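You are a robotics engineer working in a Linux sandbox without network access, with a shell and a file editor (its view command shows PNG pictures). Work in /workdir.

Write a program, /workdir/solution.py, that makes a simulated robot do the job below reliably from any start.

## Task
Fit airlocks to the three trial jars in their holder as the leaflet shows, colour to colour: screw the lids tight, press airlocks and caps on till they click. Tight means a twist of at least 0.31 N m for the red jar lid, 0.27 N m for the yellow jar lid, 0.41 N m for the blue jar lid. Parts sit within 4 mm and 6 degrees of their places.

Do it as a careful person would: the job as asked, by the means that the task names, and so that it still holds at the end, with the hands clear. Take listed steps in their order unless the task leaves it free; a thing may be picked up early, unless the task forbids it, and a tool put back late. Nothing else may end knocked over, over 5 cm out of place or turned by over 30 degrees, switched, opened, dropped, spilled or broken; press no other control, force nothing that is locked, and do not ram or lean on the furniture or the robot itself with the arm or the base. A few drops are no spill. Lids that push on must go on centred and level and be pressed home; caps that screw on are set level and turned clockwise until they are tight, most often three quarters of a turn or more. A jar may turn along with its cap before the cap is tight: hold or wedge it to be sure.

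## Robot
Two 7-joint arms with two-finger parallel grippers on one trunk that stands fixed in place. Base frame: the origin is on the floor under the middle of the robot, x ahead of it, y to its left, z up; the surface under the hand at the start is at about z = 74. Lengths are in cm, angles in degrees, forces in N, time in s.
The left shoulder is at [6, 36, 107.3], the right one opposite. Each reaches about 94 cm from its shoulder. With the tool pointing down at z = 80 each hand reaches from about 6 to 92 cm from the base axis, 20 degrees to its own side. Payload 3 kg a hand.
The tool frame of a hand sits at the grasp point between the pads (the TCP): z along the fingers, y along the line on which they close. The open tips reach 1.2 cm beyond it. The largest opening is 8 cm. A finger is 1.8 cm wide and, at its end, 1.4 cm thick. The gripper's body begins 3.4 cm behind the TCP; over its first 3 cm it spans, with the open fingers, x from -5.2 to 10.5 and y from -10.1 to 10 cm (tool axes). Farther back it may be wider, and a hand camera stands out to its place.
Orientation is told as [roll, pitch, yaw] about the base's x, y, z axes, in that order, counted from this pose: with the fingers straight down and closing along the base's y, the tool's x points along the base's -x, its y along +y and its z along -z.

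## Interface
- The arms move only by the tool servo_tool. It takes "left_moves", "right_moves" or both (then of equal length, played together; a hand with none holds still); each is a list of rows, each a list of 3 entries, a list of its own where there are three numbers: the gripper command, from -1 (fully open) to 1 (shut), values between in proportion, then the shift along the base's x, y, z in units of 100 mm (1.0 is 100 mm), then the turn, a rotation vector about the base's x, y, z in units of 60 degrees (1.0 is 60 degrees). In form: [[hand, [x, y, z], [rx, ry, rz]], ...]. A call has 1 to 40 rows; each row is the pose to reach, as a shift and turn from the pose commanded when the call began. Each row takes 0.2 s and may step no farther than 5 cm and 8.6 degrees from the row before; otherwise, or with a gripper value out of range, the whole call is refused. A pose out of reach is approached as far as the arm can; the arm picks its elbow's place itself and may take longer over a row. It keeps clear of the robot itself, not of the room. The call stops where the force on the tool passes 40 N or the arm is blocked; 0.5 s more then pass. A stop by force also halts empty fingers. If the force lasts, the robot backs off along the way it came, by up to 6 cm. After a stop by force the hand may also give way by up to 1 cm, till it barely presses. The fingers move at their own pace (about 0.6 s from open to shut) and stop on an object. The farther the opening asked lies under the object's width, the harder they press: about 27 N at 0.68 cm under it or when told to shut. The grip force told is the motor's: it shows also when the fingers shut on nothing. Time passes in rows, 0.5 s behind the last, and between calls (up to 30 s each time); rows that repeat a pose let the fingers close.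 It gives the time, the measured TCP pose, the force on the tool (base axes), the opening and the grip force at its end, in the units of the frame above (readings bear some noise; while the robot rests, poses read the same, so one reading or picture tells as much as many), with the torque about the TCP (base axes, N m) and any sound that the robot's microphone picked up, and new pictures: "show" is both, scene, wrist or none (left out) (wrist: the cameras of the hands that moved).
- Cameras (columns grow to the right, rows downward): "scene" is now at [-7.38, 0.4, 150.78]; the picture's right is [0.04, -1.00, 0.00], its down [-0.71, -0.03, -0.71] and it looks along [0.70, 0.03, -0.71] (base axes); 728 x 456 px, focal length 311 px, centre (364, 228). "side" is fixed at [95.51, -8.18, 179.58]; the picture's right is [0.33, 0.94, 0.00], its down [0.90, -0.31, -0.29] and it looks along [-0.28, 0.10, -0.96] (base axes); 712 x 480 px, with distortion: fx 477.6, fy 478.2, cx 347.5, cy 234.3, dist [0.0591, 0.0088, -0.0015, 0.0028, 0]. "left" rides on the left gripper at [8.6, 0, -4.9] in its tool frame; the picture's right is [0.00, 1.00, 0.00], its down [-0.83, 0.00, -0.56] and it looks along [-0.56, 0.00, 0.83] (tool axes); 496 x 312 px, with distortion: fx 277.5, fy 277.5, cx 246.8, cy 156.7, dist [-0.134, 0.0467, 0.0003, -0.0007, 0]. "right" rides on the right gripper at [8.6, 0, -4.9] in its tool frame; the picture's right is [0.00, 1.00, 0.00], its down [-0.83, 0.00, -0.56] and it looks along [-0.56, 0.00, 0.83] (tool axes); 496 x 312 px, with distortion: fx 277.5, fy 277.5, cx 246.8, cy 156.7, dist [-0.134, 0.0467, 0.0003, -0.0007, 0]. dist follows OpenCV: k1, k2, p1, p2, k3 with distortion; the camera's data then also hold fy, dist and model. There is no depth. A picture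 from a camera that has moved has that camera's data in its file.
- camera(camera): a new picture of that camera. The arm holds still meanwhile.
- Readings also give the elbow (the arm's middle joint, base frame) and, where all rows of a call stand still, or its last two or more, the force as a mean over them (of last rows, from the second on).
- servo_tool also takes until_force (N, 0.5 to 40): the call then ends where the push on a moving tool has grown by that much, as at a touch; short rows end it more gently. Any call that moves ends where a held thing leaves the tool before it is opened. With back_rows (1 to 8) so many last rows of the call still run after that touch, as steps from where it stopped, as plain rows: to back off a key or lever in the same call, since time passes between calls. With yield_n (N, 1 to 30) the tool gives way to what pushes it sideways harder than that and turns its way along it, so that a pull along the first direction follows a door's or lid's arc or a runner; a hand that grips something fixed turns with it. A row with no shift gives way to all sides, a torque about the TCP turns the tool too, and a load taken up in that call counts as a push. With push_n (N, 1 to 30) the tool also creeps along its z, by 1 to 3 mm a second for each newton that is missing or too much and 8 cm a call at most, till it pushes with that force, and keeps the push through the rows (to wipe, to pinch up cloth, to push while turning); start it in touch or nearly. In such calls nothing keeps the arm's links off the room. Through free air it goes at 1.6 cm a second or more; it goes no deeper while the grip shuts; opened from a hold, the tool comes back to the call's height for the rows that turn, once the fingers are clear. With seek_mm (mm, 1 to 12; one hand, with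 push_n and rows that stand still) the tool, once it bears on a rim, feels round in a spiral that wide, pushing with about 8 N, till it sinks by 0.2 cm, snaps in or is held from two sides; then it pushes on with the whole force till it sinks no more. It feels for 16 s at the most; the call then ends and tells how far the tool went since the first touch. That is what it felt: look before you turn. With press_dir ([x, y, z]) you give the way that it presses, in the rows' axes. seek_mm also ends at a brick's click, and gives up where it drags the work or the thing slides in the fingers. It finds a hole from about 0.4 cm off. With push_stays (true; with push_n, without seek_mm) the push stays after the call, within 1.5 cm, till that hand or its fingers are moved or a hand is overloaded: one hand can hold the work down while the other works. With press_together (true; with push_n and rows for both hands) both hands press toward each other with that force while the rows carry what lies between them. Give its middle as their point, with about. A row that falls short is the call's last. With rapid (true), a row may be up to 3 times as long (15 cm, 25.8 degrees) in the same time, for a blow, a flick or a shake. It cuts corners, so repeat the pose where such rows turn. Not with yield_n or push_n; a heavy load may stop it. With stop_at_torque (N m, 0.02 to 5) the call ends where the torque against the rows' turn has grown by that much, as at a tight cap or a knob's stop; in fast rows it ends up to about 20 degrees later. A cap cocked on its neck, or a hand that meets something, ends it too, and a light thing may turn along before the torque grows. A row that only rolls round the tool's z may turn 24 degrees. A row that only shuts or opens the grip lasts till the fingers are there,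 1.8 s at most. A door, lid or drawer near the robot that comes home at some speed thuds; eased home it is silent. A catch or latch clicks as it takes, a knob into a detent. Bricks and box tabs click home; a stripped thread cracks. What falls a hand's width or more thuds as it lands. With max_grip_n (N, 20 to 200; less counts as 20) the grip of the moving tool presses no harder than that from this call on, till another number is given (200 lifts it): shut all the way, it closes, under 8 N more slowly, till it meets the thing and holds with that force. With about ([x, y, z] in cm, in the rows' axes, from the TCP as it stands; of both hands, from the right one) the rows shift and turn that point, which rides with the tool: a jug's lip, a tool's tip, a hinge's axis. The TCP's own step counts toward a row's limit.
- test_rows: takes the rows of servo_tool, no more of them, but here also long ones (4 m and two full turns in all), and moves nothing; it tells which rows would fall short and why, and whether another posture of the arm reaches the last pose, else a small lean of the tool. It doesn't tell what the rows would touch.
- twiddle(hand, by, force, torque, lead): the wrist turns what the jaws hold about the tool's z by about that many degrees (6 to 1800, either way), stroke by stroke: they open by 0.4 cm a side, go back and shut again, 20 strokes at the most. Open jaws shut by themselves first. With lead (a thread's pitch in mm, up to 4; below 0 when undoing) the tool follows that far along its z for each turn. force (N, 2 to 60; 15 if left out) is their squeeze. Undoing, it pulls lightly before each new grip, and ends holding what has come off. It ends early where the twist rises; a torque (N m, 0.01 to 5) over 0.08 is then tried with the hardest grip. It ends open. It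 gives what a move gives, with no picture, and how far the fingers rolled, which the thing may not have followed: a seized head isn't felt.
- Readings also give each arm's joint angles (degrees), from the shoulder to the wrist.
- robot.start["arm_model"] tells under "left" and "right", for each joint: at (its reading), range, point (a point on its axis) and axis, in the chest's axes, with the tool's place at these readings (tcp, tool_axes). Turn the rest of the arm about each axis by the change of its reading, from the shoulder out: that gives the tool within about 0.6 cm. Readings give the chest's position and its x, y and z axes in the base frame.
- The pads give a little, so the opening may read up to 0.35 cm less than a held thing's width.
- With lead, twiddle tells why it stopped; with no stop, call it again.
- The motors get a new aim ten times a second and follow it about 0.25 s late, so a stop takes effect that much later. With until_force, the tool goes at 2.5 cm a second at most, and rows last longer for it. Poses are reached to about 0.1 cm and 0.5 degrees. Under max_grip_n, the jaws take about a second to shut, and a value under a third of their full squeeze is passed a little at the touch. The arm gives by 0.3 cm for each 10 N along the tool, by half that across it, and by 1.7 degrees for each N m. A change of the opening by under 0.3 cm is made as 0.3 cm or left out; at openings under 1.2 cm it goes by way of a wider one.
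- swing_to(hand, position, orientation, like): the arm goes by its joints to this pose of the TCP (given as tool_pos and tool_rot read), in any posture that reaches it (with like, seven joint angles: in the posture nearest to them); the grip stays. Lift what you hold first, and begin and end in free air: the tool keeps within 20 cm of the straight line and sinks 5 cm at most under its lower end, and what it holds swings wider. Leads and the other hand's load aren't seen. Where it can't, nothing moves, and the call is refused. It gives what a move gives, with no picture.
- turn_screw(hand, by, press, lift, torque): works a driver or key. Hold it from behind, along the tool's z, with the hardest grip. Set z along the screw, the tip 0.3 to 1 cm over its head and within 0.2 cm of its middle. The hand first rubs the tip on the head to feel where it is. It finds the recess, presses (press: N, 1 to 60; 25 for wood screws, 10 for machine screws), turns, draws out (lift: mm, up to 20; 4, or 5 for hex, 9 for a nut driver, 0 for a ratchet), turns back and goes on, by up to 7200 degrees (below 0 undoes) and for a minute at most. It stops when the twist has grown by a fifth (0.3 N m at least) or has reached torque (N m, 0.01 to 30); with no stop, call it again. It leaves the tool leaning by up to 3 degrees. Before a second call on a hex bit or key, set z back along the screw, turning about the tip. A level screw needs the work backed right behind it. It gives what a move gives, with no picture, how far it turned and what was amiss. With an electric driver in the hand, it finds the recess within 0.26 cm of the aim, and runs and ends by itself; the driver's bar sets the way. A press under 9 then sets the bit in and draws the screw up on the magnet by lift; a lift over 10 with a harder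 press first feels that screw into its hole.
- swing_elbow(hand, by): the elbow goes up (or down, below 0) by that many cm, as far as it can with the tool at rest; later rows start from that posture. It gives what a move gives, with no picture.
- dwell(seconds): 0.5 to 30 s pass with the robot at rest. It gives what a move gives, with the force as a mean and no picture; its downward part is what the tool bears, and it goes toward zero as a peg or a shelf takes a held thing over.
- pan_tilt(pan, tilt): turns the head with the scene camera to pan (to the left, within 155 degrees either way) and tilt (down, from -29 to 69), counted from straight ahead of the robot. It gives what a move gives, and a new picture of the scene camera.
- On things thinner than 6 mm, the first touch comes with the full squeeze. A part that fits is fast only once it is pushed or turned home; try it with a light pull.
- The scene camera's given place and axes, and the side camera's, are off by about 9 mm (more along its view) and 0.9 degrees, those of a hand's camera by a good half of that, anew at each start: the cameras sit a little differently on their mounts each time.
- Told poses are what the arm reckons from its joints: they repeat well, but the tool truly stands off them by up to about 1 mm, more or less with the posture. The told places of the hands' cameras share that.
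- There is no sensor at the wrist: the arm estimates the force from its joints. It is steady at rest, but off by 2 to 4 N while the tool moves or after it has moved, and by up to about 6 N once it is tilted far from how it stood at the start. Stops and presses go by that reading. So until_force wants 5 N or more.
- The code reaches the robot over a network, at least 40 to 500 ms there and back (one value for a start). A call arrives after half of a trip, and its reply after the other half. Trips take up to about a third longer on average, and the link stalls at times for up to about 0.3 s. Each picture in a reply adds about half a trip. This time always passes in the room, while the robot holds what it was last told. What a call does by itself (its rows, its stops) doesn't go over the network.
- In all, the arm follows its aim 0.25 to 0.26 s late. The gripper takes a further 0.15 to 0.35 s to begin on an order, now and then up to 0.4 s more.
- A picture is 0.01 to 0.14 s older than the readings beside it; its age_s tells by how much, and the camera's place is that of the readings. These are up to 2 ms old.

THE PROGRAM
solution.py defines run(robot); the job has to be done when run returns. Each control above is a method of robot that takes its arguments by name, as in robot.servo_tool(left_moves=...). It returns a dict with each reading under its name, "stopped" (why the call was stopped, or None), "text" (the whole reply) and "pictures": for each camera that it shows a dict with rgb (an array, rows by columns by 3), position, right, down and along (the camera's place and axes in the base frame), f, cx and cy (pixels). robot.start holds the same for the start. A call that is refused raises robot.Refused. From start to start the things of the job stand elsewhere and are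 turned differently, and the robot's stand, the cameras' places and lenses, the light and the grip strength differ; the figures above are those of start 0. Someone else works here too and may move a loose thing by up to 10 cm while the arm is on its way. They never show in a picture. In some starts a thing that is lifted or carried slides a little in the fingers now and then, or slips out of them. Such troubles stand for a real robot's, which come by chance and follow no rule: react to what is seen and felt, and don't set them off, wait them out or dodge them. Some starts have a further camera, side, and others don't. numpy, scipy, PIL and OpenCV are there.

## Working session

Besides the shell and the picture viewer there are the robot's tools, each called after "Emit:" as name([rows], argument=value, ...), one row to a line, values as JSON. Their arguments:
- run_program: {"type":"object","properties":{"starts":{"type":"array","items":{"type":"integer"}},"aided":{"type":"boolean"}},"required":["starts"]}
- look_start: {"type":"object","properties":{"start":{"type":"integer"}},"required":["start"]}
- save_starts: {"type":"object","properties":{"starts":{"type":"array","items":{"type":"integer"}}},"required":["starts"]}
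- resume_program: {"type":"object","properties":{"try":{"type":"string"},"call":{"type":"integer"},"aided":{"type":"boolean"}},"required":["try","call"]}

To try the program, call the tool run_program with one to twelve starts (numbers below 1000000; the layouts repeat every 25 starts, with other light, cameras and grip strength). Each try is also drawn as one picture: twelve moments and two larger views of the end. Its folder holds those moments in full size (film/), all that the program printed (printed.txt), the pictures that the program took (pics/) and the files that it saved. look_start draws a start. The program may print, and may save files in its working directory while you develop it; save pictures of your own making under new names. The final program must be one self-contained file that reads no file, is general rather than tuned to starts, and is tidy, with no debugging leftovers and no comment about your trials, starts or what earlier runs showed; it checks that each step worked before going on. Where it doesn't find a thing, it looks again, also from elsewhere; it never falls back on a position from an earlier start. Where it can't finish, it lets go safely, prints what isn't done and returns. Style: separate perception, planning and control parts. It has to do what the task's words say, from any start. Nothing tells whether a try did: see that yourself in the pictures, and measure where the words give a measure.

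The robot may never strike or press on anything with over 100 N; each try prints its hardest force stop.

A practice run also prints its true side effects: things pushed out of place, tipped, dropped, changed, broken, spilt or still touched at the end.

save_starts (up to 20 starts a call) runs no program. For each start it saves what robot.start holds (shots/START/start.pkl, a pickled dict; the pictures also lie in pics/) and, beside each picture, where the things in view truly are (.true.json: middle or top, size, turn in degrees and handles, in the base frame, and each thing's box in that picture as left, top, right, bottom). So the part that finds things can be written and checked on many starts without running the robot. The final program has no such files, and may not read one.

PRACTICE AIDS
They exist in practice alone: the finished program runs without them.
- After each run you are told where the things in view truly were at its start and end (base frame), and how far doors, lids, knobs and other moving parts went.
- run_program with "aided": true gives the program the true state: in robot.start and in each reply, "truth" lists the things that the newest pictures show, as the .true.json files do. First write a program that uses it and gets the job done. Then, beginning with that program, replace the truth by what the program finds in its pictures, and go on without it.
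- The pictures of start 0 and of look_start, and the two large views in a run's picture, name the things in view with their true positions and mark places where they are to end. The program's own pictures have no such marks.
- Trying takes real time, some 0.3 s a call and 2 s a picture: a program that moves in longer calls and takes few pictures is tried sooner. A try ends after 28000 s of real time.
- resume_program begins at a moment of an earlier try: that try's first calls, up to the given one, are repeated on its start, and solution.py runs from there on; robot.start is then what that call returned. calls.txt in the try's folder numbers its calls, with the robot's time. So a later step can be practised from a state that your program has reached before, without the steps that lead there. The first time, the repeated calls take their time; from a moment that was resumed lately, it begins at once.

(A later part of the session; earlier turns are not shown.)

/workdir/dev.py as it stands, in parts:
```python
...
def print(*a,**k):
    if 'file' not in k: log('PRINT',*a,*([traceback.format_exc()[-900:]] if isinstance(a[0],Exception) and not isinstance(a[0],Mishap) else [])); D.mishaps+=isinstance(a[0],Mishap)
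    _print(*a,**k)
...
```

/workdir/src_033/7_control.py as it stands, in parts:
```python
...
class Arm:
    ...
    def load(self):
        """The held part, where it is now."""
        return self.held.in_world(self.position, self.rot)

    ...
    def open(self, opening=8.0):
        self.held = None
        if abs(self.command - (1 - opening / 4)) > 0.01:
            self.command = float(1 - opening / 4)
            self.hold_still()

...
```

```bash
cd /workdir && cat runs/033_start338/pics/378_right.json | head -c 900; echo; python3 - <<'E'
import json,glob,os,cv2,numpy as np
fs=sorted(glob.glob('runs/033_start338/pics/*.json'),key=lambda f:int(os.path.basename(f).split('_')[0]))
sel=[f for f in fs if 355<=int(os.path.basename(f).split('_')[0])<=412]
ims=[]
for f in sel:
    j=json.load(open(f)); print(os.path.basename(f),np.round(j['position'],1),np.round(j['along'],2))
    im=cv2.resize(cv2.imread(f[:-5]+'.png'),(496,312)); cv2.putText(im,os.path.basename(f)[:-5],(5,20),0,.6,(0,255,255),2); ims.append(im)
ims=ims[:9]
while len(ims)%3: ims.append(0*ims[0])
cv2.imwrite('v/a.png',np.vstack([np.hstack(ims[i:i+3]) for i in range(0,len(ims),3)]))
E
```

```text
{"position": [47.52, 17.71, 104.89], "right": [-0.0038, 1.0, 0.0002], "down": [0.8964, 0.0033, 0.4432], "along": [0.4432, 0.0019, -0.8964], "f": 277.5, "cx": 246.8, "cy": 156.7, "fy": 277.5, "dist": [-0.134, 0.0467, 0.0003, -0.0007, 0], "model": "radial", "age_s": 0.042}
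357_right.json [ 74.8 -27.4  84.1] [ 0.66 -0.01 -0.75]
369_right.json [61.1 17.8 89.4] [ 0.1   0.   -0.99]
378_right.json [ 47.5  17.7 104.9] [ 0.44  0.   -0.9 ]
380_right.json [ 60.7   4.6 104.9] [-0.    0.44 -0.9 ]
383_right.json [ 66.4  17.7 107.3] [-0.2   0.   -0.98]
385_right.json [ 58.7  23.1 107.4] [ 0.07 -0.18 -0.98]
388_scene.json [ -7.4  -0.  150.8] [ 0.71 -0.   -0.71]
391_left.json [ 59.7 -20.7 105. ] [ 0.12  0.39 -0.91]
393_left.json [ 53.6 -11.7 107. ] [ 0.32  0.08 -0.94]
395_left.json [ 57.6  -8.4 102.7] [ 0.59  0.14 -0.8 ]
397_left.json [ 51.2   8.6 100.9] [ 0.38 -0.58 -0.72]
399_left.json [ 66.6  -6.  109.2] [-0.12 -0.11 -0.99]
401_left.json [ 80.5  21.9 108.5] [-0.1  -0.04 -0.99]
403_left.json [ 66.6  32.8 100.8] [ 0.42 -0.52 -0.74]
405_left.json [ 63.7  12.8 104.6] [ 0.54  0.13 -0.83]
407_left.json [ 46.1  15.1 107.6] [ 0.4   0.1  -0.91]
411_right.json [ 55.   -0.9 105. ] [ 0.28 -0.3  -0.91]
```

View /workdir/v/a.png

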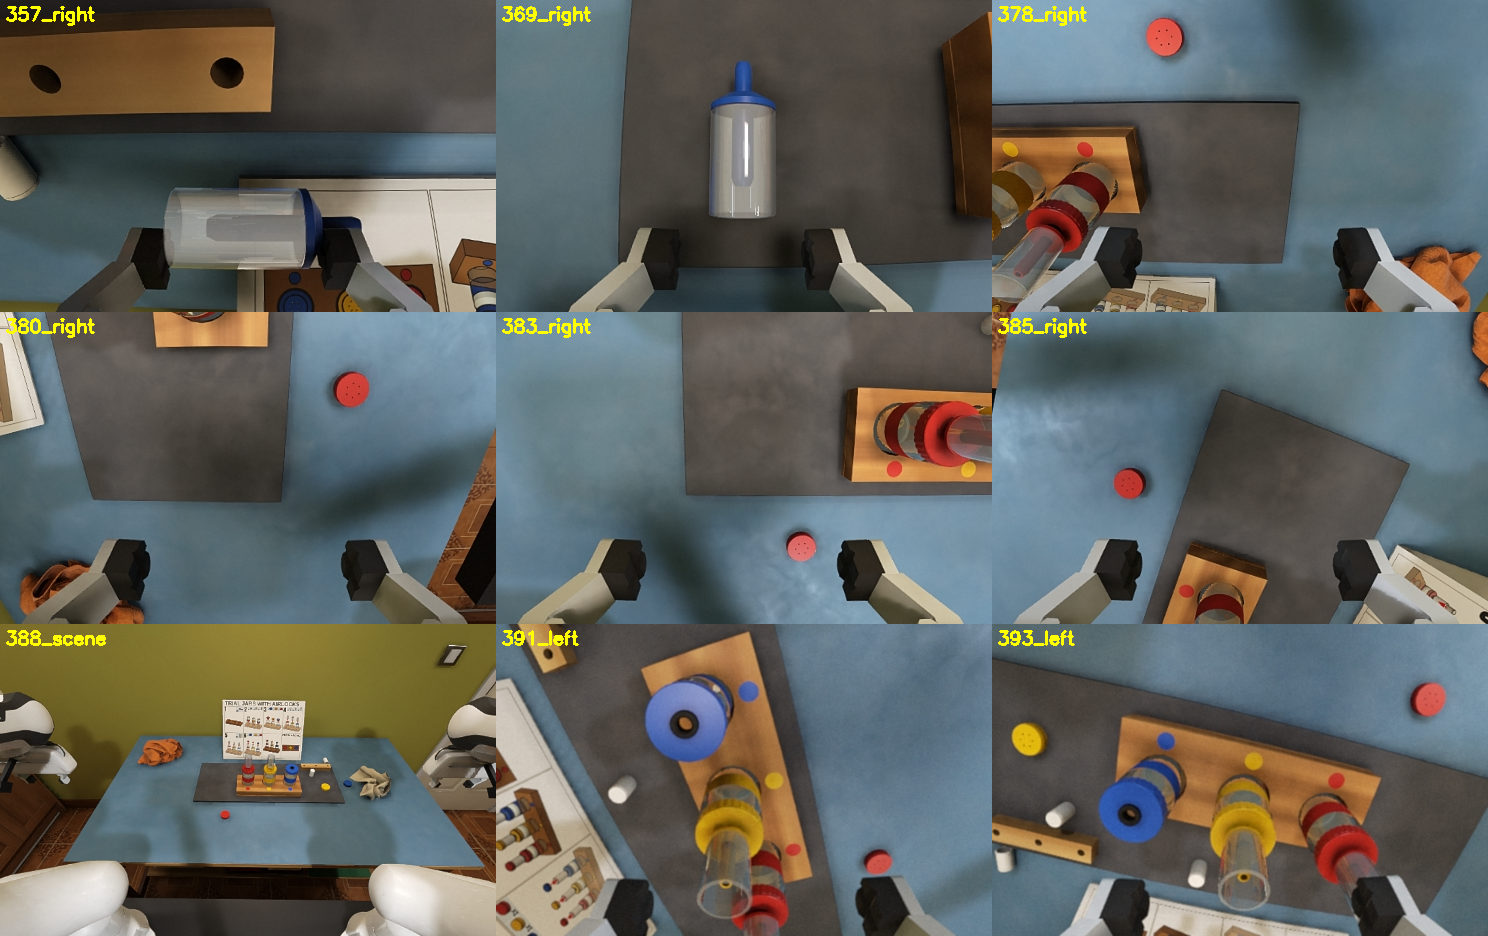

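```bash
cd /workdir; ls shots/11 shots/11/pics 2>/dev/null; grep -n "LEAFLET" src/*.py; cat src/5_room.py
```

```text
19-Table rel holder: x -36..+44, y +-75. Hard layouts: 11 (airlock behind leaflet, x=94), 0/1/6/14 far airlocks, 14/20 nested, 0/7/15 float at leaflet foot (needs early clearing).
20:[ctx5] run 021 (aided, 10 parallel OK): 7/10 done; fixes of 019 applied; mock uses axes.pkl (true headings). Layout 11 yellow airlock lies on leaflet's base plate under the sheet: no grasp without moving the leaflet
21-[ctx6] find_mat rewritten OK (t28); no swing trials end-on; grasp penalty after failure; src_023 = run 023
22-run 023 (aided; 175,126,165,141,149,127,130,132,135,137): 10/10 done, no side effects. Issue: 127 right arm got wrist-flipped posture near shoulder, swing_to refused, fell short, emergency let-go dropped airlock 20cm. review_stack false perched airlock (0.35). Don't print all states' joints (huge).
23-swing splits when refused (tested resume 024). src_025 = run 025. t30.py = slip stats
--
shots/11:
pics
start.pkl

shots/11/pics:
000_left.json
000_left.png
000_left.true.json
000_right.json
000_right.png
000_right.true.json
000_scene.json
000_scene.png
000_scene.true.json
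000_side.json
000_side.png
000_side.true.json
src/1_kit.py:97:LEAFLET_SIZE = np.array([0.2, 42.0, 29.7])
src/1_kit.py:98:LEAFLET_LEAN, WALL_BEHIND_LEAFLET = 29.5, 13.5
src/4_see.py:131:        free = (sheet[:, 0] < -0.6) | (np.abs(sheet[:, 1]) > LEAFLET_SIZE[1] / 2 + 0.3)
src/4_see.py:143:    leaning = upright_rots(-45, 45, 5) @ turn(Y, LEAFLET_LEAN)
src/4_see.py:144:    leaflet = find_fixture(views, "white", LEAFLET_SIZE, TABLE + 13.05, area, leaning, 15)
src/5_room.py:143:        sheet = np.maximum(-local[..., 0], np.abs(local[..., 1]) - LEAFLET_SIZE[1] / 2)
src/5_room.py:144:        top = leaflet.world(LEAFLET_SIZE * UP / 2)[2]
src/5_room.py:145:        return np.minimum(np.maximum(sheet, points[..., 2] - top) - LEAFLET_SIZE[0], WALL_BEHIND_LEAFLET - ahead)


# ======================================================================== planning: the arms and the room

LINK_RADIUS = 5.8


class Kinematics:
    """Forward and inverse kinematics of one arm, for many poses at once."""

    def __init__(self, start, side):
        model = start["arm_model"][side]
        chest = np.array(start["chest position"], float)
        axes = np.array(start["chest axes"], float).T
        self.zero = np.radians(model["at"])
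        self.low, self.high = np.radians(model["range"]).T
        self.points = np.array(model["point"]) @ axes.T + chest
        self.axes = unit(np.array(model["axis"]) @ axes.T)
        self.tcp = axes @ model["tcp"] + chest
        self.tool = orthonormal(axes @ np.array(model["tool_axes"]).T)
        self.cross = [np.cross(np.eye(3), a) for a in self.axes]
        self.bulge = 1 if side == "right" else -1
        self.wound = self.low[6] + 0.25 if self.axes[6] @ self.tool[:, 2] > 0 else self.high[6] - 0.25  # to screw from

    def forward(self, q):
        """TCP, tool axes, and each joint's point and axis for joint angles q (n x 7)."""
        change = np.atleast_2d(q) - self.zero
        rot = np.tile(np.eye(3), (len(change), 1, 1))
        shift = np.zeros((len(change), 3))
        points, axes = [], []
        for k, (point, axis, cross) in enumerate(zip(self.points, self.axes, self.cross)):
            points.append(rot @ point + shift)
            axes.append(rot @ axis)
            angle = change[:, k, None, None]
            rot = rot @ (np.eye(3) + np.sin(angle) * cross + (1 - np.cos(angle)) * (cross @ cross))
            shift = points[-1] - rot @ point
        return rot @ self.tcp + shift, rot @ self.tool, np.stack(points, 1), np.stack(axes, 1)

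    def links(self, q):
        """The middles of balls of LINK_RADIUS that fill the wrist and the forearm."""
        tcp, tool, points, axes = self.forward(q)
        wrist, bulge, forearm = points[:, 5], 7 * self.bulge * axes[:, 5], -axes[:, 4]
        forearm = forearm * np.sign(np.sum(forearm * (points[:, 3] - wrist), 1, keepdims=True))
        head = tcp - 22 * tool[..., 2]
        return np.stack([head, (head + wrist) / 2, wrist, wrist + bulge, wrist + bulge + 7 * forearm,
                         wrist + bulge / 2 + 14 * forearm, wrist + 21 * forearm, wrist + 28 * forearm], 1)

    def margin(self, q):
        """Degrees left to the nearest joint stop."""
        return np.degrees(np.minimum(q - self.low, self.high - q).min(-1))

    def strain(self, q):
        """How awkward a posture is: joints near their stops, the elbow swung far out or folded, the wrist straight."""
        room = np.degrees(np.minimum(q - self.low, self.high - q))
        return ((np.clip(1 - room / 35, 0, None) ** 2).sum(-1) + 0.12 * q[..., 2] ** 2
                + ramp(np.degrees(q[..., 3]), 138, 165) + ramp(np.degrees(q[..., 5]), 30, 0) ** 2)

    def track(self, q, pos, rot, steps=30, relax=True):
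        """Joint angles near q that reach the poses, and whether they do."""
        q = np.array(q, float)
        for step in range(steps + 1):
            tcp, tool, points, axes = self.forward(q)
            error = np.c_[(pos - tcp) / 30, Rot.from_matrix(rot @ tool.transpose(0, 2, 1)).as_rotvec()]
            if step == steps:
                break
            jac = np.concatenate([np.cross(axes, tcp[:, None] - points) / 30, axes], 2)
            inverse = jac @ np.linalg.inv(jac.transpose(0, 2, 1) @ jac + 2e-3 * np.eye(6))
            move = (inverse @ error[..., None])[..., 0]
            if relax and step < steps - 5:
                zone = np.radians(35)
                ease = np.clip(1 - (q - self.low) / zone, 0, None) - np.clip(1 - (self.high - q) / zone, 0, None)
                ease[:, 2] -= 0.08 * q[:, 2]
                ease[:, 5] += ramp(np.degrees(q[:, 5]), 30, 0)
                move += 0.6 * (ease - (inverse @ (jac.transpose(0, 2, 1) @ ease[..., None]))[..., 0])
            move *= np.minimum(1, 0.5 / (np.abs(move).max(1, keepdims=True) + 1e-9))
            q = np.clip(q + move, self.low + 0.02, self.high - 0.02)
        return q, (np.linalg.norm(error[:, :3], axis=1) < 0.005) & (np.linalg.norm(error[:, 3:], axis=1) < 0.01)

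    def solve(self, pos, rot):
        """The easiest posture for each pose, and its strain (infinite where out of reach)."""
        pos, rot = np.reshape(pos, (-1, 3)), np.reshape(rot, (-1, 3, 3))
        seeds = np.radians([[20, 30, 0, 95, 0, 55, roll] for roll in (-160, -45, 70)])
        n = len(pos)
        q, reached = self.track(np.repeat(seeds, n, 0), np.tile(pos, (3, 1)), np.tile(rot, (3, 1, 1)))
        strain = np.where(reached, self.strain(q), np.inf).reshape(3, n)
        best = strain.argmin(0)
        return q.reshape(3, n, 7)[best, np.arange(n)], strain[best, np.arange(n)]


def surface(boxes, step):
    """Points on the outside of some boxes."""
    clouds = []
    for low, high in boxes:
        cloud = grid(*(np.linspace(a, b, int(np.ceil((b - a) / step)) + 1) for a, b in zip(low, high)))
        clouds.append(cloud[np.any(np.isclose(cloud, low) | np.isclose(cloud, high), 1)])
    return np.concatenate(clouds)


PALM_POINTS, FINGER_POINTS = surface(PALM, 1.8), surface(FINGER, 0.75)


def finger_points(openings):
    one = FINGER_POINTS + np.multiply.outer(openings, Y)[..., None, :] / 2
    return np.concatenate([one, one * [1, -1, 1]], -2)


def box_distance(thing, size, points):
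    x, y, z = np.moveaxis(np.abs(thing.local(points)) - size / 2, -1, 0)
    outside = np.sqrt(np.maximum(x, 0) ** 2 + np.maximum(y, 0) ** 2 + np.maximum(z, 0) ** 2)
    return outside + np.minimum(np.maximum(np.maximum(x, y), z), 0)


def link_distance(middle, points):
    return np.linalg.norm(points - middle, axis=-1) - LINK_RADIUS


class Room:
    """What a hand has to keep clear of: the bench's fixtures, the given parts and arms (kinematics, joints)."""

    def __init__(self, bench, parts, arms=()):
        self.bench, blocks = bench, list(bench.blocks)
        self.solids = [(part.hull(), part.distance) for part in parts]
        for kinematics, joints in arms:
            (position,), (rot,) = kinematics.forward(joints)[:2]
            blocks += [(Thing(None, position + rot @ (low + high) / 2, rot), high - low) for low, high in PALM]
            self.solids += [(corners(middle - LINK_RADIUS, middle + LINK_RADIUS), partial(link_distance, middle))
                            for middle in kinematics.links(joints)[0]]
        for thing, size in blocks:
            self.solids.append((thing.world(corners(-size / 2, size / 2)), partial(box_distance, thing, size)))

    def height(self, points):
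        """Of the lowest point of each set, over the table and the mat."""
        height = points[..., 2] - TABLE
        low = height < MAT_SIZE[2] + 3
        height -= MAT_SIZE[2] * ~low
        height[low] = np.minimum(height[low], box_distance(self.bench.mat, MAT_SIZE, points[low]))
        return height.min(-1)

    def leaflet_distance(self, points):
        """The leaflet counts as solid from its face back to the wall."""
        leaflet = self.bench.leaflet
        local, ahead = leaflet.local(points), (points - leaflet.centre) @ unit(leaflet.rot[:, 0] * [1, 1, 0])
        sheet = np.maximum(-local[..., 0], np.abs(local[..., 1]) - LEAFLET_SIZE[1] / 2)
        top = leaflet.world(LEAFLET_SIZE * UP / 2)[2]
        return np.minimum(np.maximum(sheet, points[..., 2] - top) - LEAFLET_SIZE[0], WALL_BEHIND_LEAFLET - ahead)

    def distance(self, points, most):
        """From each set of points to the nearest thing that stands on the table, up to a limit."""
        near, spread = np.minimum(self.leaflet_distance(points), most), np.moveaxis(points, -1, 0).copy()
        low, high = spread.min((1, 2)), spread.max((1, 2))
        for hull, distance in self.solids:
            first, last = hull.min(0) - most, hull.max(0) + most
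            if np.all((first < high) & (last > low)):
                close = np.all((spread > first[:, None, None]) & (spread < last[:, None, None]), 0)
                near[close] = np.minimum(near[close], distance(points[close]))
        return near.min(-1)

    def gap(self, points, most):
        return np.minimum(self.distance(points, most), self.height(points))

    def hand_room(self, positions, rots, openings, most=1.5):
        """How much room the hand has at each pose; below 0 it touches something."""
        fingers, palm = (placed(points, positions, rots) for points in (finger_points(openings), PALM_POINTS))
        room = np.where(self.height(fingers) < 0.1, -np.inf, self.height(palm) - 0.25)
        rest = room > 0
        if rest.any():
            near = np.minimum(self.distance(fingers[rest], most), self.distance(palm[rest], most + 0.3) - 0.3)
            room[rest] = np.minimum(room[rest], near)
        return room

    def link_room(self, kinematics, q, most=3.0):
        return self.gap(kinematics.links(q), most + LINK_RADIUS) - LINK_RADIUS


class UnseenRoom(Room):
    """The room before the first look: all that is lower than a finished stack counts as taken."""

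    def __init__(self):
        pass

    def gap(self, points, most):
        return points[..., 2].min(-1) - (TABLE + 18)
```

View /workdir/runs/033_start336/film.png

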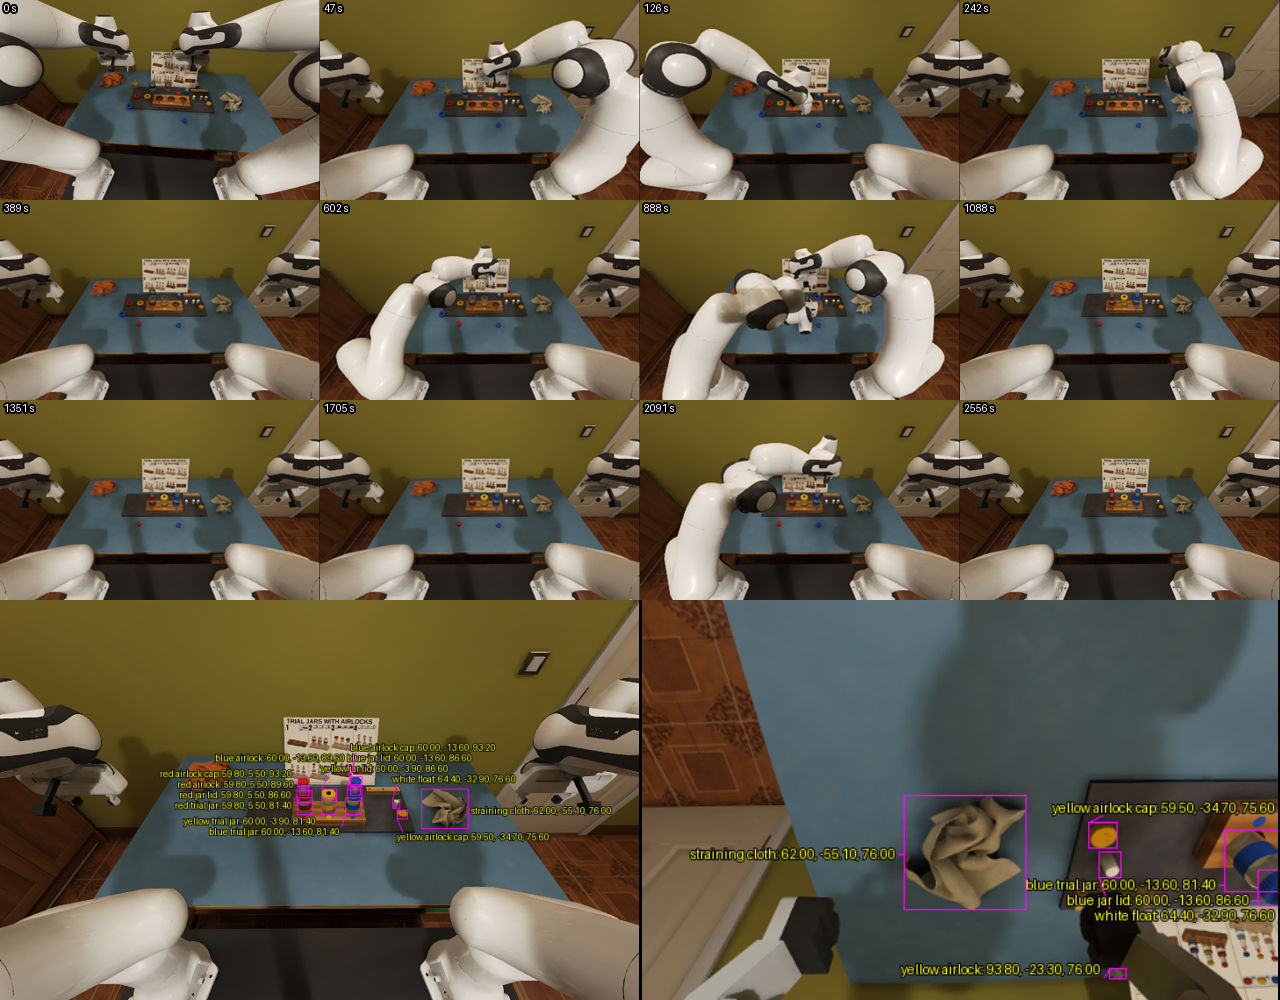

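```bash
cd /workdir && cmp solution.py runs/033_start338/solution.py
```

```text
(no output)
```

Emit:
run_program(starts=[340,341,342,343,344,345,346,347,348,349])

```text
start 340: the program ran to its end; ended at 1047 s after 504 calls; force stops 0; side effects: none; picture: runs/034_start340/film.png
truly, at the start (base frame, cm): red trial jar middle [74.8, 12.9, 80.4], turned 37.0 degrees; white float middle [84.1, -12.0, 75.0], turned 91.0 degrees; yellow trial jar middle [79.6, 44.0, 76.8], turned 174.0 degrees; white float middle [73.1, -21.1, 76.6], turned -141.0 degrees; blue trial jar middle [77.5, 21.0, 80.4], turned -90.0 degrees; white float middle [71.8, -31.9, 76.6], turned 122.0 degrees; red jar lid middle [66.9, 33.8, 75.9], turned 161.0 degrees; red airlock middle [81.5, -22.7, 76.6], turned 132.0 degrees; red airlock cap middle [76.3, -10.7, 75.6], turned -131.0 degrees; yellow jar lid middle [68.5, 21.0, 75.9], turned -90.0 degrees; yellow airlock middle [78.0, -30.0, 79.3], turned -90.0 degrees; yellow airlock cap middle [64.7, -19.4, 75.6], turned 159.0 degrees; blue jar lid middle [57.3, 33.9, 75.8], turned -100.0 degrees; blue airlock middle [79.1, 4.0, 76.6], turned -175.0 degrees; blue airlock cap middle [49.9, -4.1, 74.6], turned 125.0 degrees; jar holder middle [64.0, 1.0, 76.8], turned -90.0 degrees
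truly, at the end (base frame, cm): red trial jar middle [64.7, 10.6, 81.4], turned -22.0 degrees; white float middle [64.6, -8.6, 90.8], turned -111.0 degrees; yellow trial jar middle [65.0, 1.2, 81.4], turned -126.0 degrees; white float middle [64.7, 10.6, 90.8], turned 31.0 degrees; blue trial jar middle [64.8, -8.5, 81.4], turned -129.0 degrees; white float middle [64.9, 1.1, 90.8], turned -44.0 degrees; red jar lid middle [64.7, 10.6, 86.6], turned -42.0 degrees; red airlock middle [64.7, 10.6, 89.6], turned 147.0 degrees; red airlock cap middle [64.7, 10.6, 93.2], turned 57.0 degrees; yellow jar lid middle [65.0, 1.2, 86.6], turned -167.0 degrees; yellow airlock middle [65.0, 1.2, 89.6], turned -31.0 degrees; yellow airlock cap middle [65.0, 1.2, 93.2], turned -112.0 degrees; blue jar lid middle [64.8, -8.5, 86.6], turned 133.0 degrees; blue airlock middle [64.8, -8.5, 89.6], turned 69.0 degrees; blue airlock cap middle [64.8, -8.5, 93.2], turned 72.0 degrees
the white float slipped out of the right hand
the blue cap isn't where it was
red stack: done
yellow stack: done
blue stack: done

start 341: the program ran to its end; ended at 873 s after 442 calls; force stops 0; side effects: none; picture: runs/034_start341/film.png
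truly, at the start (base frame, cm): red trial jar middle [72.5, 7.0, 80.4], turned -90.0 degrees; white float middle [71.2, -19.6, 76.6], turned 114.0 degrees; yellow trial jar middle [80.1, 39.5, 76.8], turned 176.0 degrees; white float middle [68.0, -26.8, 76.6], turned -160.0 degrees; blue trial jar middle [72.5, 16.0, 80.4], turned -90.0 degrees; white float middle [65.5, -35.7, 76.6], turned -62.0 degrees; red jar lid middle [64.2, 26.3, 75.9], turned 39.0 degrees; red airlock middle [73.0, -29.0, 79.3], turned -90.0 degrees; red airlock cap middle [76.2, 0.1, 75.6], turned -87.0 degrees; yellow jar lid middle [63.5, 16.0, 75.9], turned -90.0 degrees; yellow airlock middle [73.0, -35.0, 79.3], turned -90.0 degrees; yellow airlock cap middle [55.8, -43.1, 74.6], turned 166.0 degrees; blue jar lid middle [54.7, 24.3, 75.9], turned -75.0 degrees; blue airlock middle [72.0, -9.4, 76.6], turned -156.0 degrees; blue airlock cap middle [59.0, -32.3, 75.6], turned 140.0 degrees; jar holder middle [59.0, -4.0, 76.8], turned -90.0 degrees
truly, at the end (base frame, cm): red trial jar middle [59.7, 5.5, 81.4], turned 90.0 degrees; white float middle [59.7, -13.4, 90.8], turned 39.0 degrees; yellow trial jar middle [59.8, -4.0, 81.4], turned 157.0 degrees; white float middle [59.8, -4.0, 90.8], turned -10.0 degrees; blue trial jar middle [59.7, -13.5, 81.4], turned 105.0 degrees; white float middle [59.6, 5.5, 90.8], turned -116.0 degrees; red jar lid middle [59.7, 5.5, 86.6], turned 35.0 degrees; red airlock middle [59.7, 5.5, 89.6], turned -52.0 degrees; red airlock cap middle [59.7, 5.5, 93.2], turned 117.0 degrees; yellow jar lid middle [59.8, -4.0, 86.6], turned -170.0 degrees; yellow airlock middle [59.8, -4.0, 89.6], turned -23.0 degrees; yellow airlock cap middle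 [59.8, -4.0, 93.2], turned 76.0 degrees; blue jar lid middle [59.7, -13.5, 86.6], turned 105.0 degrees; blue airlock middle [59.7, -13.5, 89.6], turned -63.0 degrees; blue airlock cap middle [59.7, -13.5, 93.2], turned -10.0 degrees; straining cloth middle [62.0, -55.1, 76.0], its own corners [[58.6, -49.5, 74.1], [57.1, -59.5, 74.1], [64.2, -63.0, 74.1], [67.8, -45.5, 74.1]], 29% lying open
the red cap slipped out of the left hand
red stack: done
yellow stack: done
blue stack: done

start 342: the program ran to its end; ended at 947 s after 448 calls; force stops 0; side effects: none; picture: runs/034_start342/film.png
truly, at the start (base frame, cm): red trial jar middle [71.4, 9.2, 80.4], turned -106.0 degrees; white float middle [71.7, -14.8, 76.6], turned -90.0 degrees; yellow trial jar middle [76.1, 34.3, 80.4], turned 65.0 degrees; white float middle [64.5, -24.0, 76.6], turned -90.0 degrees; blue trial jar middle [73.4, 22.4, 80.4], turned 109.0 degrees; white float middle [64.6, -36.7, 75.0], turned 178.0 degrees; red jar lid middle [62.4, 35.6, 75.8], turned -150.0 degrees; red airlock middle [79.9, -25.5, 75.6], turned -12.0 degrees; red airlock cap middle [62.8, -18.7, 75.6], turned -65.0 degrees; yellow jar lid middle [63.5, 21.0, 75.9], turned -90.0 degrees; yellow airlock middle [68.1, -27.3, 76.7], turned -174.0 degrees; yellow airlock cap middle [42.3, -38.7, 74.6], turned -100.0 degrees; blue jar lid middle [50.6, 31.5, 75.9], turned 16.0 degrees; blue airlock middle [79.8, -18.7, 75.6], turned -5.0 degrees; blue airlock cap middle [59.7, -24.9, 75.6], turned -179.0 degrees; straining cloth middle [62.0, -50.1, 76.0], its own corners [[58.6, -44.5, 74.1], [57.1, -54.5, 74.1], [64.2, -58.0, 74.1], [67.8, -40.5, 74.1]], 29% lying open
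truly, at the end (base frame, cm): red trial jar middle [59.9, 10.5, 81.4], turned -178.0 degrees; white float middle [59.9, 0.7, 90.8], turned -75.0 degrees; yellow trial jar middle [59.9, 0.8, 81.4], turned -76.0 degrees; white float middle [59.9, 10.6, 90.8], turned 90.0 degrees; blue trial jar middle [59.9, -8.4, 81.4], turned -39.0 degrees; white float middle [59.9, -8.2, 90.8], turned 97.0 degrees; red jar lid middle [59.9, 10.5, 86.6], turned 139.0 degrees; red airlock middle [59.9, 10.5, 89.6], turned -81.0 degrees; red airlock cap middle [59.9, 10.5, 93.2], turned -103.0 degrees; yellow jar lid middle [59.9, 0.8, 86.6], turned -122.0 degrees; yellow airlock middle [59.9, 0.8, 89.6], turned -106.0 degrees; yellow airlock cap middle [59.9, 0.8, 93.2], turned 80.0 degrees; blue jar lid middle [59.9, -8.4, 86.6], turned 180.0 degrees; blue airlock middle [59.9, -8.4, 89.6], turned 75.0 degrees; blue airlock cap middle [59.9, -8.4, 93.3], turned 21.0 degrees; straining cloth middle [62.0, -50.1, 76.0], its own corners [[58.6, -44.5, 74.1], [57.1, -54.5, 74.1], [64.2, -58.0, 74.1], [67.8, -40.5, 74.1]], 29% lying open
red stack: done
yellow stack: done
blue stack: done

start 343: the program ran to its end; ended at 980 s after 471 calls; force stops 0; side effects: none; picture: runs/034_start343/film.png
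truly, at the start (base frame, cm): red trial jar middle [72.5, 17.0, 80.4], turned -90.0 degrees; white float middle [68.7, 1.4, 76.6], turned -112.0 degrees; yellow trial jar middle [79.3, 42.3, 79.4], turned 32.0 degrees; white float middle [64.5, -19.0, 76.6], turned -90.0 degrees; blue trial jar middle [75.7, 7.7, 80.4], turned 60.0 degrees; white float middle [64.5, -25.0, 76.6], turned -90.0 degrees; red jar lid middle [63.5, 35.0, 75.9], turned -90.0 degrees; red airlock middle [79.1, -17.5, 75.7], turned 5.0 degrees; red airlock cap middle [70.3, -5.5, 75.6], turned -118.0 degrees; yellow jar lid middle [69.0, 25.9, 75.9], turned -59.0 degrees; yellow airlock middle [69.2, -26.3, 76.6], turned -148.0 degrees; yellow airlock cap middle [46.1, 1.4, 74.6], turned 5.0 degrees; blue jar lid middle [59.6, 42.7, 75.4], turned -91.0 degrees; blue airlock middle [69.8, -12.7, 76.7], turned 1.0 degrees; blue airlock cap middle [58.9, -28.5, 75.4], turned 106.0 degrees; jar holder middle [59.0, 6.0, 76.8], turned -90.0 degrees
truly, at the end (base frame, cm): red trial jar middle [59.9, 15.5, 81.4], turned -17.0 degrees; white float middle [60.0, 15.5, 90.8], turned -107.0 degrees; yellow trial jar middle [59.9, 6.1, 81.4], turned 0.0 degrees; white float middle [60.0, -3.4, 90.8], turned 119.0 degrees; blue trial jar middle [59.9, -3.4, 81.4], turned -122.0 degrees; white float middle [59.9, 6.0, 90.8], turned -127.0 degrees; red jar lid middle [59.9, 15.5, 86.6], turned 39.0 degrees; red airlock middle [59.9, 15.5, 89.6], turned 114.0 degrees; red airlock cap middle [59.9, 15.5, 93.2], turned 13.0 degrees; yellow jar lid middle [59.9, 6.1, 86.6], turned -48.0 degrees; yellow airlock middle [59.9, 6.1, 89.6], turned -39.0 degrees; yellow airlock cap middle [59.9, 6.1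, 93.2], turned 27.0 degrees; blue jar lid middle [59.9, -3.4, 86.6], turned -7.0 degrees; blue airlock middle [59.9, -3.4, 89.6], turned -138.0 degrees; blue airlock cap middle [59.9, -3.4, 93.2], turned -4.0 degrees; straining cloth middle [62.0, -45.1, 76.0], its own corners [[58.6, -39.5, 74.1], [57.1, -49.5, 74.1], [64.2, -53.0, 74.1], [67.8, -35.5, 74.1]], 29% lying open
red stack: done
yellow stack: done
blue stack: done

start 344: the program ran to its end; ended at 1077 s after 517 calls; force stops 0; side effects: none; picture: runs/034_start344/film.png
truly, at the start (base frame, cm): red trial jar middle [72.5, 17.0, 80.4], turned -90.0 degrees; white float middle [72.1, 8.6, 76.6], turned 143.0 degrees; yellow trial jar middle [80.7, 34.8, 79.4], turned 27.0 degrees; white float middle [67.8, -17.3, 76.6], turned 64.0 degrees; blue trial jar middle [75.0, 26.1, 80.4], turned -89.0 degrees; white float middle [67.6, -23.9, 76.6], turned -29.0 degrees; red jar lid middle [63.3, 36.8, 75.9], turned -30.0 degrees; red airlock middle [76.8, -19.2, 76.6], turned -118.0 degrees; red airlock cap middle [67.9, 0.7, 75.6], turned -179.0 degrees; yellow jar lid middle [63.5, 26.0, 75.9], turned -90.0 degrees; yellow airlock middle [72.8, -35.6, 75.7], turned 83.0 degrees; yellow airlock cap middle [59.5, -23.7, 75.6], turned -16.0 degrees; blue jar lid middle [54.5, 36.4, 75.9], turned -14.0 degrees; blue airlock middle [79.5, -4.4, 75.9], turned 22.0 degrees; blue airlock cap middle [43.4, -7.3, 74.6], turned 173.0 degrees; straining cloth middle [62.0, -45.1, 76.0], its own corners [[58.6, -39.5, 74.1], [57.1, -49.5, 74.1], [64.2, -53.0, 74.1], [67.8, -35.5, 74.1]], 29% lying open
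truly, at the end (base frame, cm): red trial jar middle [59.8, 15.5, 81.4], turned -153.0 degrees; white float middle [59.7, 15.6, 90.8], turned -112.0 degrees; yellow trial jar middle [59.7, 5.9, 81.4], turned -5.0 degrees; white float middle [59.9, -3.4, 90.8], turned 74.0 degrees; blue trial jar middle [59.8, -3.4, 81.4], turned 129.0 degrees; white float middle [59.7, 5.7, 90.8], turned -150.0 degrees; red jar lid middle [59.8, 15.5, 86.6], turned -169.0 degrees; red airlock middle [59.8, 15.5, 89.6], turned -175.0 degrees; red airlock cap middle [59.8, 15.5, 93.2], turned 54.0 degrees; yellow jar lid middle [59.7, 5.9, 86.6], turned -173.0 degrees; yellow airlock middle [59.7, 5.9, 89.6], turned -149.0 degrees; yellow airlock cap middle [59.7, 5.9, 93.2], turned 24.0 degrees; blue jar lid middle [59.8, -3.4, 86.6], turned 26.0 degrees; blue airlock middle [59.8, -3.4, 89.6], turned 2.0 degrees; blue airlock cap middle [59.8, -3.4, 93.2], turned 135.0 degrees; straining cloth middle [62.0, -45.1, 76.0], its own corners [[58.6, -39.5, 74.1], [57.1, -49.5, 74.1], [64.2, -53.0, 74.1], [67.8, -35.5, 74.1]], 29% lying open
the blue airlock slipped out of the right hand
the blue airlock slipped out of the right hand
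red stack: done
yellow stack: done
blue stack: done

start 345: the program ran to its end; ended at 1033 s after 507 calls; force stops 0; side effects: none; picture: runs/034_start345/film.png
truly, at the start (base frame, cm): red trial jar middle [75.2, 3.8, 80.4], turned -20.0 degrees; white float middle [79.2, -21.2, 75.0], turned 90.0 degrees; yellow trial jar middle [79.9, 31.2, 79.4], turned -30.0 degrees; white float middle [78.9, -28.6, 75.0], turned -89.0 degrees; blue trial jar middle [76.6, 21.1, 80.4], turned 172.0 degrees; white float middle [66.3, -31.6, 76.6], turned -107.0 degrees; red jar lid middle [62.8, 34.2, 75.9], turned -134.0 degrees; red airlock middle [68.7, -23.7, 78.2], turned -139.0 degrees; red airlock cap middle [73.8, -12.5, 75.6], turned -115.0 degrees; yellow jar lid middle [66.9, 20.3, 75.9], turned -96.0 degrees; yellow airlock middle [65.7, -23.6, 76.6], turned 4.0 degrees; yellow airlock cap middle [56.8, -29.1, 75.6], turned -39.0 degrees; blue jar lid middle [55.5, 25.5, 75.9], turned -90.0 degrees; blue airlock middle [65.6, -16.9, 76.7], turned -178.0 degrees; blue airlock cap middle [62.2, -36.4, 74.6], turned 89.0 degrees; jar holder middle [59.0, 1.0, 76.8], turned -90.0 degrees
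truly, at the end (base frame, cm): red trial jar middle [59.9, 10.7, 81.4], turned 128.0 degrees; white float middle [59.9, 10.7, 90.8], turned -86.0 degrees; yellow trial jar middle [59.8, 1.0, 81.4], turned 169.0 degrees; white float middle [59.8, -8.8, 90.8], turned 91.0 degrees; blue trial jar middle [59.8, -8.6, 81.4], turned -90.0 degrees; white float middle [59.9, 0.9, 90.8], turned -31.0 degrees; red jar lid middle [59.9, 10.7, 86.6], turned -30.0 degrees; red airlock middle [59.9, 10.7, 89.6], turned -175.0 degrees; red airlock cap middle [59.9, 10.7, 93.2], turned 56.0 degrees; yellow jar lid middle [59.8, 1.0, 86.6], turned -176.0 degrees; yellow airlock middle [59.8, 1.0, 89.6], turned -135.0 degrees; yellow airlock cap middle [59.8, 1.0, 93.2], turned 111.0 degrees; blue jar lid middle [59.8, -8.6, 86.6], turned -10.0 degrees; blue airlock middle [59.8, -8.6, 89.6], turned 5.0 degrees; blue airlock cap middle [59.8, -8.6, 93.2], turned -115.0 degrees; straining cloth middle [62.0, -50.1, 76.0], its own corners [[58.6, -44.5, 74.1], [57.1, -54.5, 74.1], [64.2, -58.0, 74.1], [67.8, -40.5, 74.1]], 29% lying open
the red jar slipped out of the left hand
red stack: done
yellow stack: done
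blue stack: done

start 346: the program ran to its end; ended at 1027 s after 461 calls; force stops 0; side effects: none; picture: runs/034_start346/film.png
truly, at the start (base frame, cm): red trial jar middle [82.5, 12.0, 80.4], turned -90.0 degrees; white float middle [82.4, -14.2, 76.6], turned -149.0 degrees; yellow trial jar middle [90.3, 31.1, 79.4], turned -83.0 degrees; white float middle [74.5, -24.0, 76.6], turned -90.0 degrees; blue trial jar middle [81.6, 19.1, 80.4], turned -177.0 degrees; white float middle [76.8, -27.8, 76.6], turned -29.0 degrees; red jar lid middle [73.1, 34.4, 75.9], turned 149.0 degrees; red airlock middle [83.0, -24.0, 79.3], turned -90.0 degrees; red airlock cap middle [82.5, -7.0, 75.6], turned -90.0 degrees; yellow jar lid middle [73.5, 21.0, 75.9], turned -90.0 degrees; yellow airlock middle [83.0, -30.0, 79.3], turned -90.0 degrees; yellow airlock cap middle [55.0, -11.0, 74.6], turned -2.0 degrees; blue jar lid middle [62.0, 28.8, 75.9], turned -47.0 degrees; blue airlock middle [85.7, 1.0, 76.6], turned -52.0 degrees; blue airlock cap middle [63.9, -36.6, 74.6], turned -172.0 degrees; jar holder middle [69.0, 1.0, 76.8], turned -90.0 degrees
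truly, at the end (base frame, cm): red trial jar middle [69.8, 10.5, 81.4], turned 99.0 degrees; white float middle [70.0, -8.7, 90.8], turned -89.0 degrees; yellow trial jar middle [70.0, 1.1, 81.4], turned 86.0 degrees; white float middle [69.9, 1.0, 90.8], turned -7.0 degrees; blue trial jar middle [69.8, -8.6, 81.4], turned -2.0 degrees; white float middle [69.7, 10.5, 90.8], turned -29.0 degrees; red jar lid middle [69.8, 10.5, 86.6], turned -32.0 degrees; red airlock middle [69.8, 10.5, 89.6], turned 38.0 degrees; red airlock cap middle [69.8, 10.5, 93.3], turned -173.0 degrees; yellow jar lid middle [70.0, 1.1, 86.6], turned -163.0 degrees; yellow airlock middle [70.0, 1.1, 89.6], turned -59.0 degrees; yellow airlock cap middle [70.0, 1.1, 93.2], turned -22.0 degrees; blue jar lid middle [69.8, -8.6, 86.6], turned 160.0 degrees; blue airlock middle [69.8, -8.6, 89.6], turned -93.0 degrees; blue airlock cap middle [69.8, -8.6, 93.2], turned -19.0 degrees
the blue airlock isn't where it was
red stack: done
yellow stack: done
blue stack: done

start 347: the program ran to its end; ended at 1111 s after 513 calls; force stops 0; side effects: none; picture: runs/034_start347/film.png
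truly, at the start (base frame, cm): red trial jar middle [80.2, 8.3, 80.4], turned -168.0 degrees; white float middle [78.7, -0.1, 76.6], turned 163.0 degrees; yellow trial jar middle [80.0, 37.9, 79.4], turned -125.0 degrees; white float middle [72.4, -24.6, 76.6], turned -98.0 degrees; blue trial jar middle [80.5, 19.3, 80.4], turned -3.0 degrees; white float middle [73.3, -32.7, 76.6], turned 138.0 degrees; red jar lid middle [69.5, 29.3, 75.9], turned -101.0 degrees; red airlock middle [83.2, -22.1, 77.3], turned -98.0 degrees; red airlock cap middle [69.3, -18.6, 75.6], turned 4.0 degrees; yellow jar lid middle [68.5, 21.0, 75.9], turned -90.0 degrees; yellow airlock middle [78.0, -30.0, 79.3], turned -90.0 degrees; yellow airlock cap middle [62.3, -18.7, 75.6], turned 65.0 degrees; blue jar lid middle [61.5, 34.8, 75.9], turned -106.0 degrees; blue airlock middle [73.3, -13.5, 76.6], turned 23.0 degrees; blue airlock cap middle [64.5, -33.9, 75.3], turned -113.0 degrees; jar holder middle [64.0, 1.0, 76.8], turned -90.0 degrees
truly, at the end (base frame, cm): red trial jar middle [64.9, 10.7, 81.4], turned 6.0 degrees; white float middle [65.0, 0.9, 90.8], turned 73.0 degrees; yellow trial jar middle [64.9, 0.9, 81.4], turned -150.0 degrees; white float middle [64.9, -8.6, 90.8], turned 105.0 degrees; blue trial jar middle [65.0, -8.6, 81.4], turned -37.0 degrees; white float middle [65.0, 10.8, 90.8], turned -49.0 degrees; red jar lid middle [64.9, 10.7, 86.6], turned 176.0 degrees; red airlock middle [64.9, 10.7, 89.6], turned -131.0 degrees; red airlock cap middle [64.9, 10.7, 93.2], turned 71.0 degrees; yellow jar lid middle [64.9, 0.9, 86.6], turned -161.0 degrees; yellow airlock middle [64.9, 0.9, 89.6], turned -23.0 degrees; yellow airlock cap middle [64.9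, 0.9, 93.2], turned 140.0 degrees; blue jar lid middle [65.0, -8.6, 86.6], turned -26.0 degrees; blue airlock middle [65.0, -8.6, 89.6], turned -62.0 degrees; blue airlock cap middle [65.0, -8.6, 93.2], turned -21.0 degrees; straining cloth middle [67.0, -50.1, 76.0], its own corners [[63.6, -44.5, 74.1], [62.1, -54.5, 74.1], [69.2, -58.0, 74.1], [72.8, -40.5, 74.1]], 29% lying open
the blue cap doesn't go into its seat
red stack: done
yellow stack: done
blue stack: done

start 348: the program ran to its end; ended at 804 s after 430 calls; force stops 0; side effects: none; picture: runs/034_start348/film.png
truly, at the start (base frame, cm): red trial jar middle [78.4, -3.5, 80.4], turned -102.0 degrees; white float middle [72.7, -16.4, 76.6], turned -29.0 degrees; yellow trial jar middle [78.2, 28.2, 80.4], turned 90.0 degrees; white float middle [70.6, -27.7, 76.6], turned -43.0 degrees; blue trial jar middle [77.9, 4.8, 80.4], turned 75.0 degrees; white float middle [71.1, -34.6, 76.6], turned 123.0 degrees; red jar lid middle [66.7, 25.3, 75.9], turned -88.0 degrees; red airlock middle [78.0, -29.0, 79.3], turned -90.0 degrees; red airlock cap middle [77.5, -12.0, 75.6], turned -90.0 degrees; yellow jar lid middle [68.5, 16.0, 75.9], turned -90.0 degrees; yellow airlock middle [78.0, -35.0, 79.3], turned -90.0 degrees; yellow airlock cap middle [55.0, -17.2, 75.2], turned -90.0 degrees; blue jar lid middle [56.1, 24.2, 75.9], turned 107.0 degrees; blue airlock middle [77.5, -17.4, 76.6], turned -72.0 degrees; blue airlock cap middle [60.2, -38.4, 75.5], turned 127.0 degrees; jar holder middle [64.0, -4.0, 76.8], turned -90.0 degrees
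truly, at the end (base frame, cm): red trial jar middle [64.9, 5.3, 81.4], turned -76.0 degrees; white float middle [64.9, 5.3, 90.8], turned 151.0 degrees; yellow trial jar middle [64.7, -4.2, 81.4], turned -49.0 degrees; white float middle [64.9, -13.2, 90.8], turned -73.0 degrees; blue trial jar middle [64.7, -13.4, 81.4], turned -87.0 degrees; white float middle [64.4, -4.4, 90.8], turned -154.0 degrees; red jar lid middle [64.9, 5.3, 86.6], turned -171.0 degrees; red airlock middle [64.9, 5.3, 89.6], turned 38.0 degrees; red airlock cap middle [64.9, 5.3, 93.2], turned -90.0 degrees; yellow jar lid middle [64.7, -4.2, 86.6], turned -169.0 degrees; yellow airlock middle [64.7, -4.2, 89.6], turned -83.0 degrees; yellow airlock cap middle [64.7, -4.2, 93.2], turned -136.0 degrees; blue jar lid middle [64.7, -13.4, 86.6], turned 60.0 degrees; blue airlock middle [64.7, -13.4, 89.6], turned -50.0 degrees; blue airlock cap middle [64.7, -13.4, 93.3], turned 162.0 degrees; straining cloth middle [67.0, -55.1, 76.0], its own corners [[63.6, -49.5, 74.1], [62.1, -59.5, 74.1], [69.2, -63.0, 74.1], [72.8, -45.5, 74.1]], 29% lying open
red stack: done
yellow stack: done
blue stack: done

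start 349: the program ran to its end; ended at 955 s after 486 calls; force stops 0; side effects: none; picture: runs/034_start349/film.png
truly, at the start (base frame, cm): red trial jar middle [72.5, 2.0, 80.4], turned -90.0 degrees; white float middle [76.0, -10.0, 76.6], turned -113.0 degrees; yellow trial jar middle [76.6, 33.8, 76.7], turned 0.0 degrees; white float middle [79.0, -31.2, 75.0], turned -86.0 degrees; blue trial jar middle [72.5, 11.0, 80.4], turned -90.0 degrees; white float middle [64.8, -35.4, 76.6], turned 4.0 degrees; red jar lid middle [63.5, 20.0, 75.9], turned -90.0 degrees; red airlock middle [80.7, -39.7, 75.6], turned -1.0 degrees; red airlock cap middle [70.8, -13.6, 75.6], turned 76.0 degrees; yellow jar lid middle [69.6, -5.8, 75.9], turned -68.0 degrees; yellow airlock middle [69.9, -41.2, 76.6], turned -88.0 degrees; yellow airlock cap middle [44.9, -20.4, 74.6], turned 34.0 degrees; blue jar lid middle [47.6, 21.3, 75.0], turned -104.0 degrees; blue airlock middle [73.1, -24.0, 76.6], turned 11.0 degrees; blue airlock cap middle [58.9, -32.2, 75.6], turned -71.0 degrees; jar holder middle [59.0, -9.0, 76.8], turned -90.0 degrees
truly, at the end (base frame, cm): red trial jar middle [60.0, 0.5, 81.4], turned -158.0 degrees; white float middle [59.8, -9.3, 90.8], turned 42.0 degrees; yellow trial jar middle [59.7, -9.1, 81.4], turned 125.0 degrees; white float middle [59.8, 0.8, 90.8], turned -172.0 degrees; blue trial jar middle [59.8, -18.6, 81.4], turned -26.0 degrees; white float middle [60.0, -18.8, 90.8], turned 108.0 degrees; red jar lid middle [60.0, 0.5, 86.6], turned 33.0 degrees; red airlock middle [60.0, 0.5, 89.6], turned 68.0 degrees; red airlock cap middle [60.0, 0.5, 93.2], turned -119.0 degrees; yellow jar lid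 middle [59.7, -9.1, 86.6], turned 94.0 degrees; yellow airlock middle [59.7, -9.1, 89.6], turned -38.0 degrees; yellow airlock cap middle [59.7, -9.1, 93.2], turned 26.0 degrees; blue jar lid middle [59.8, -18.6, 86.6], turned 74.0 degrees; blue airlock middle [59.8, -18.6, 89.6], turned -60.0 degrees; blue airlock cap middle [59.8, -18.6, 93.2], turned -124.0 degrees; straining cloth middle [62.0, -60.1, 76.0], its own corners [[58.6, -54.5, 74.1], [57.1, -64.5, 74.1], [64.2, -68.0, 74.1], [67.8, -50.5, 74.1]], 29% lying open
red stack: done
yellow stack: done
blue stack: done
```

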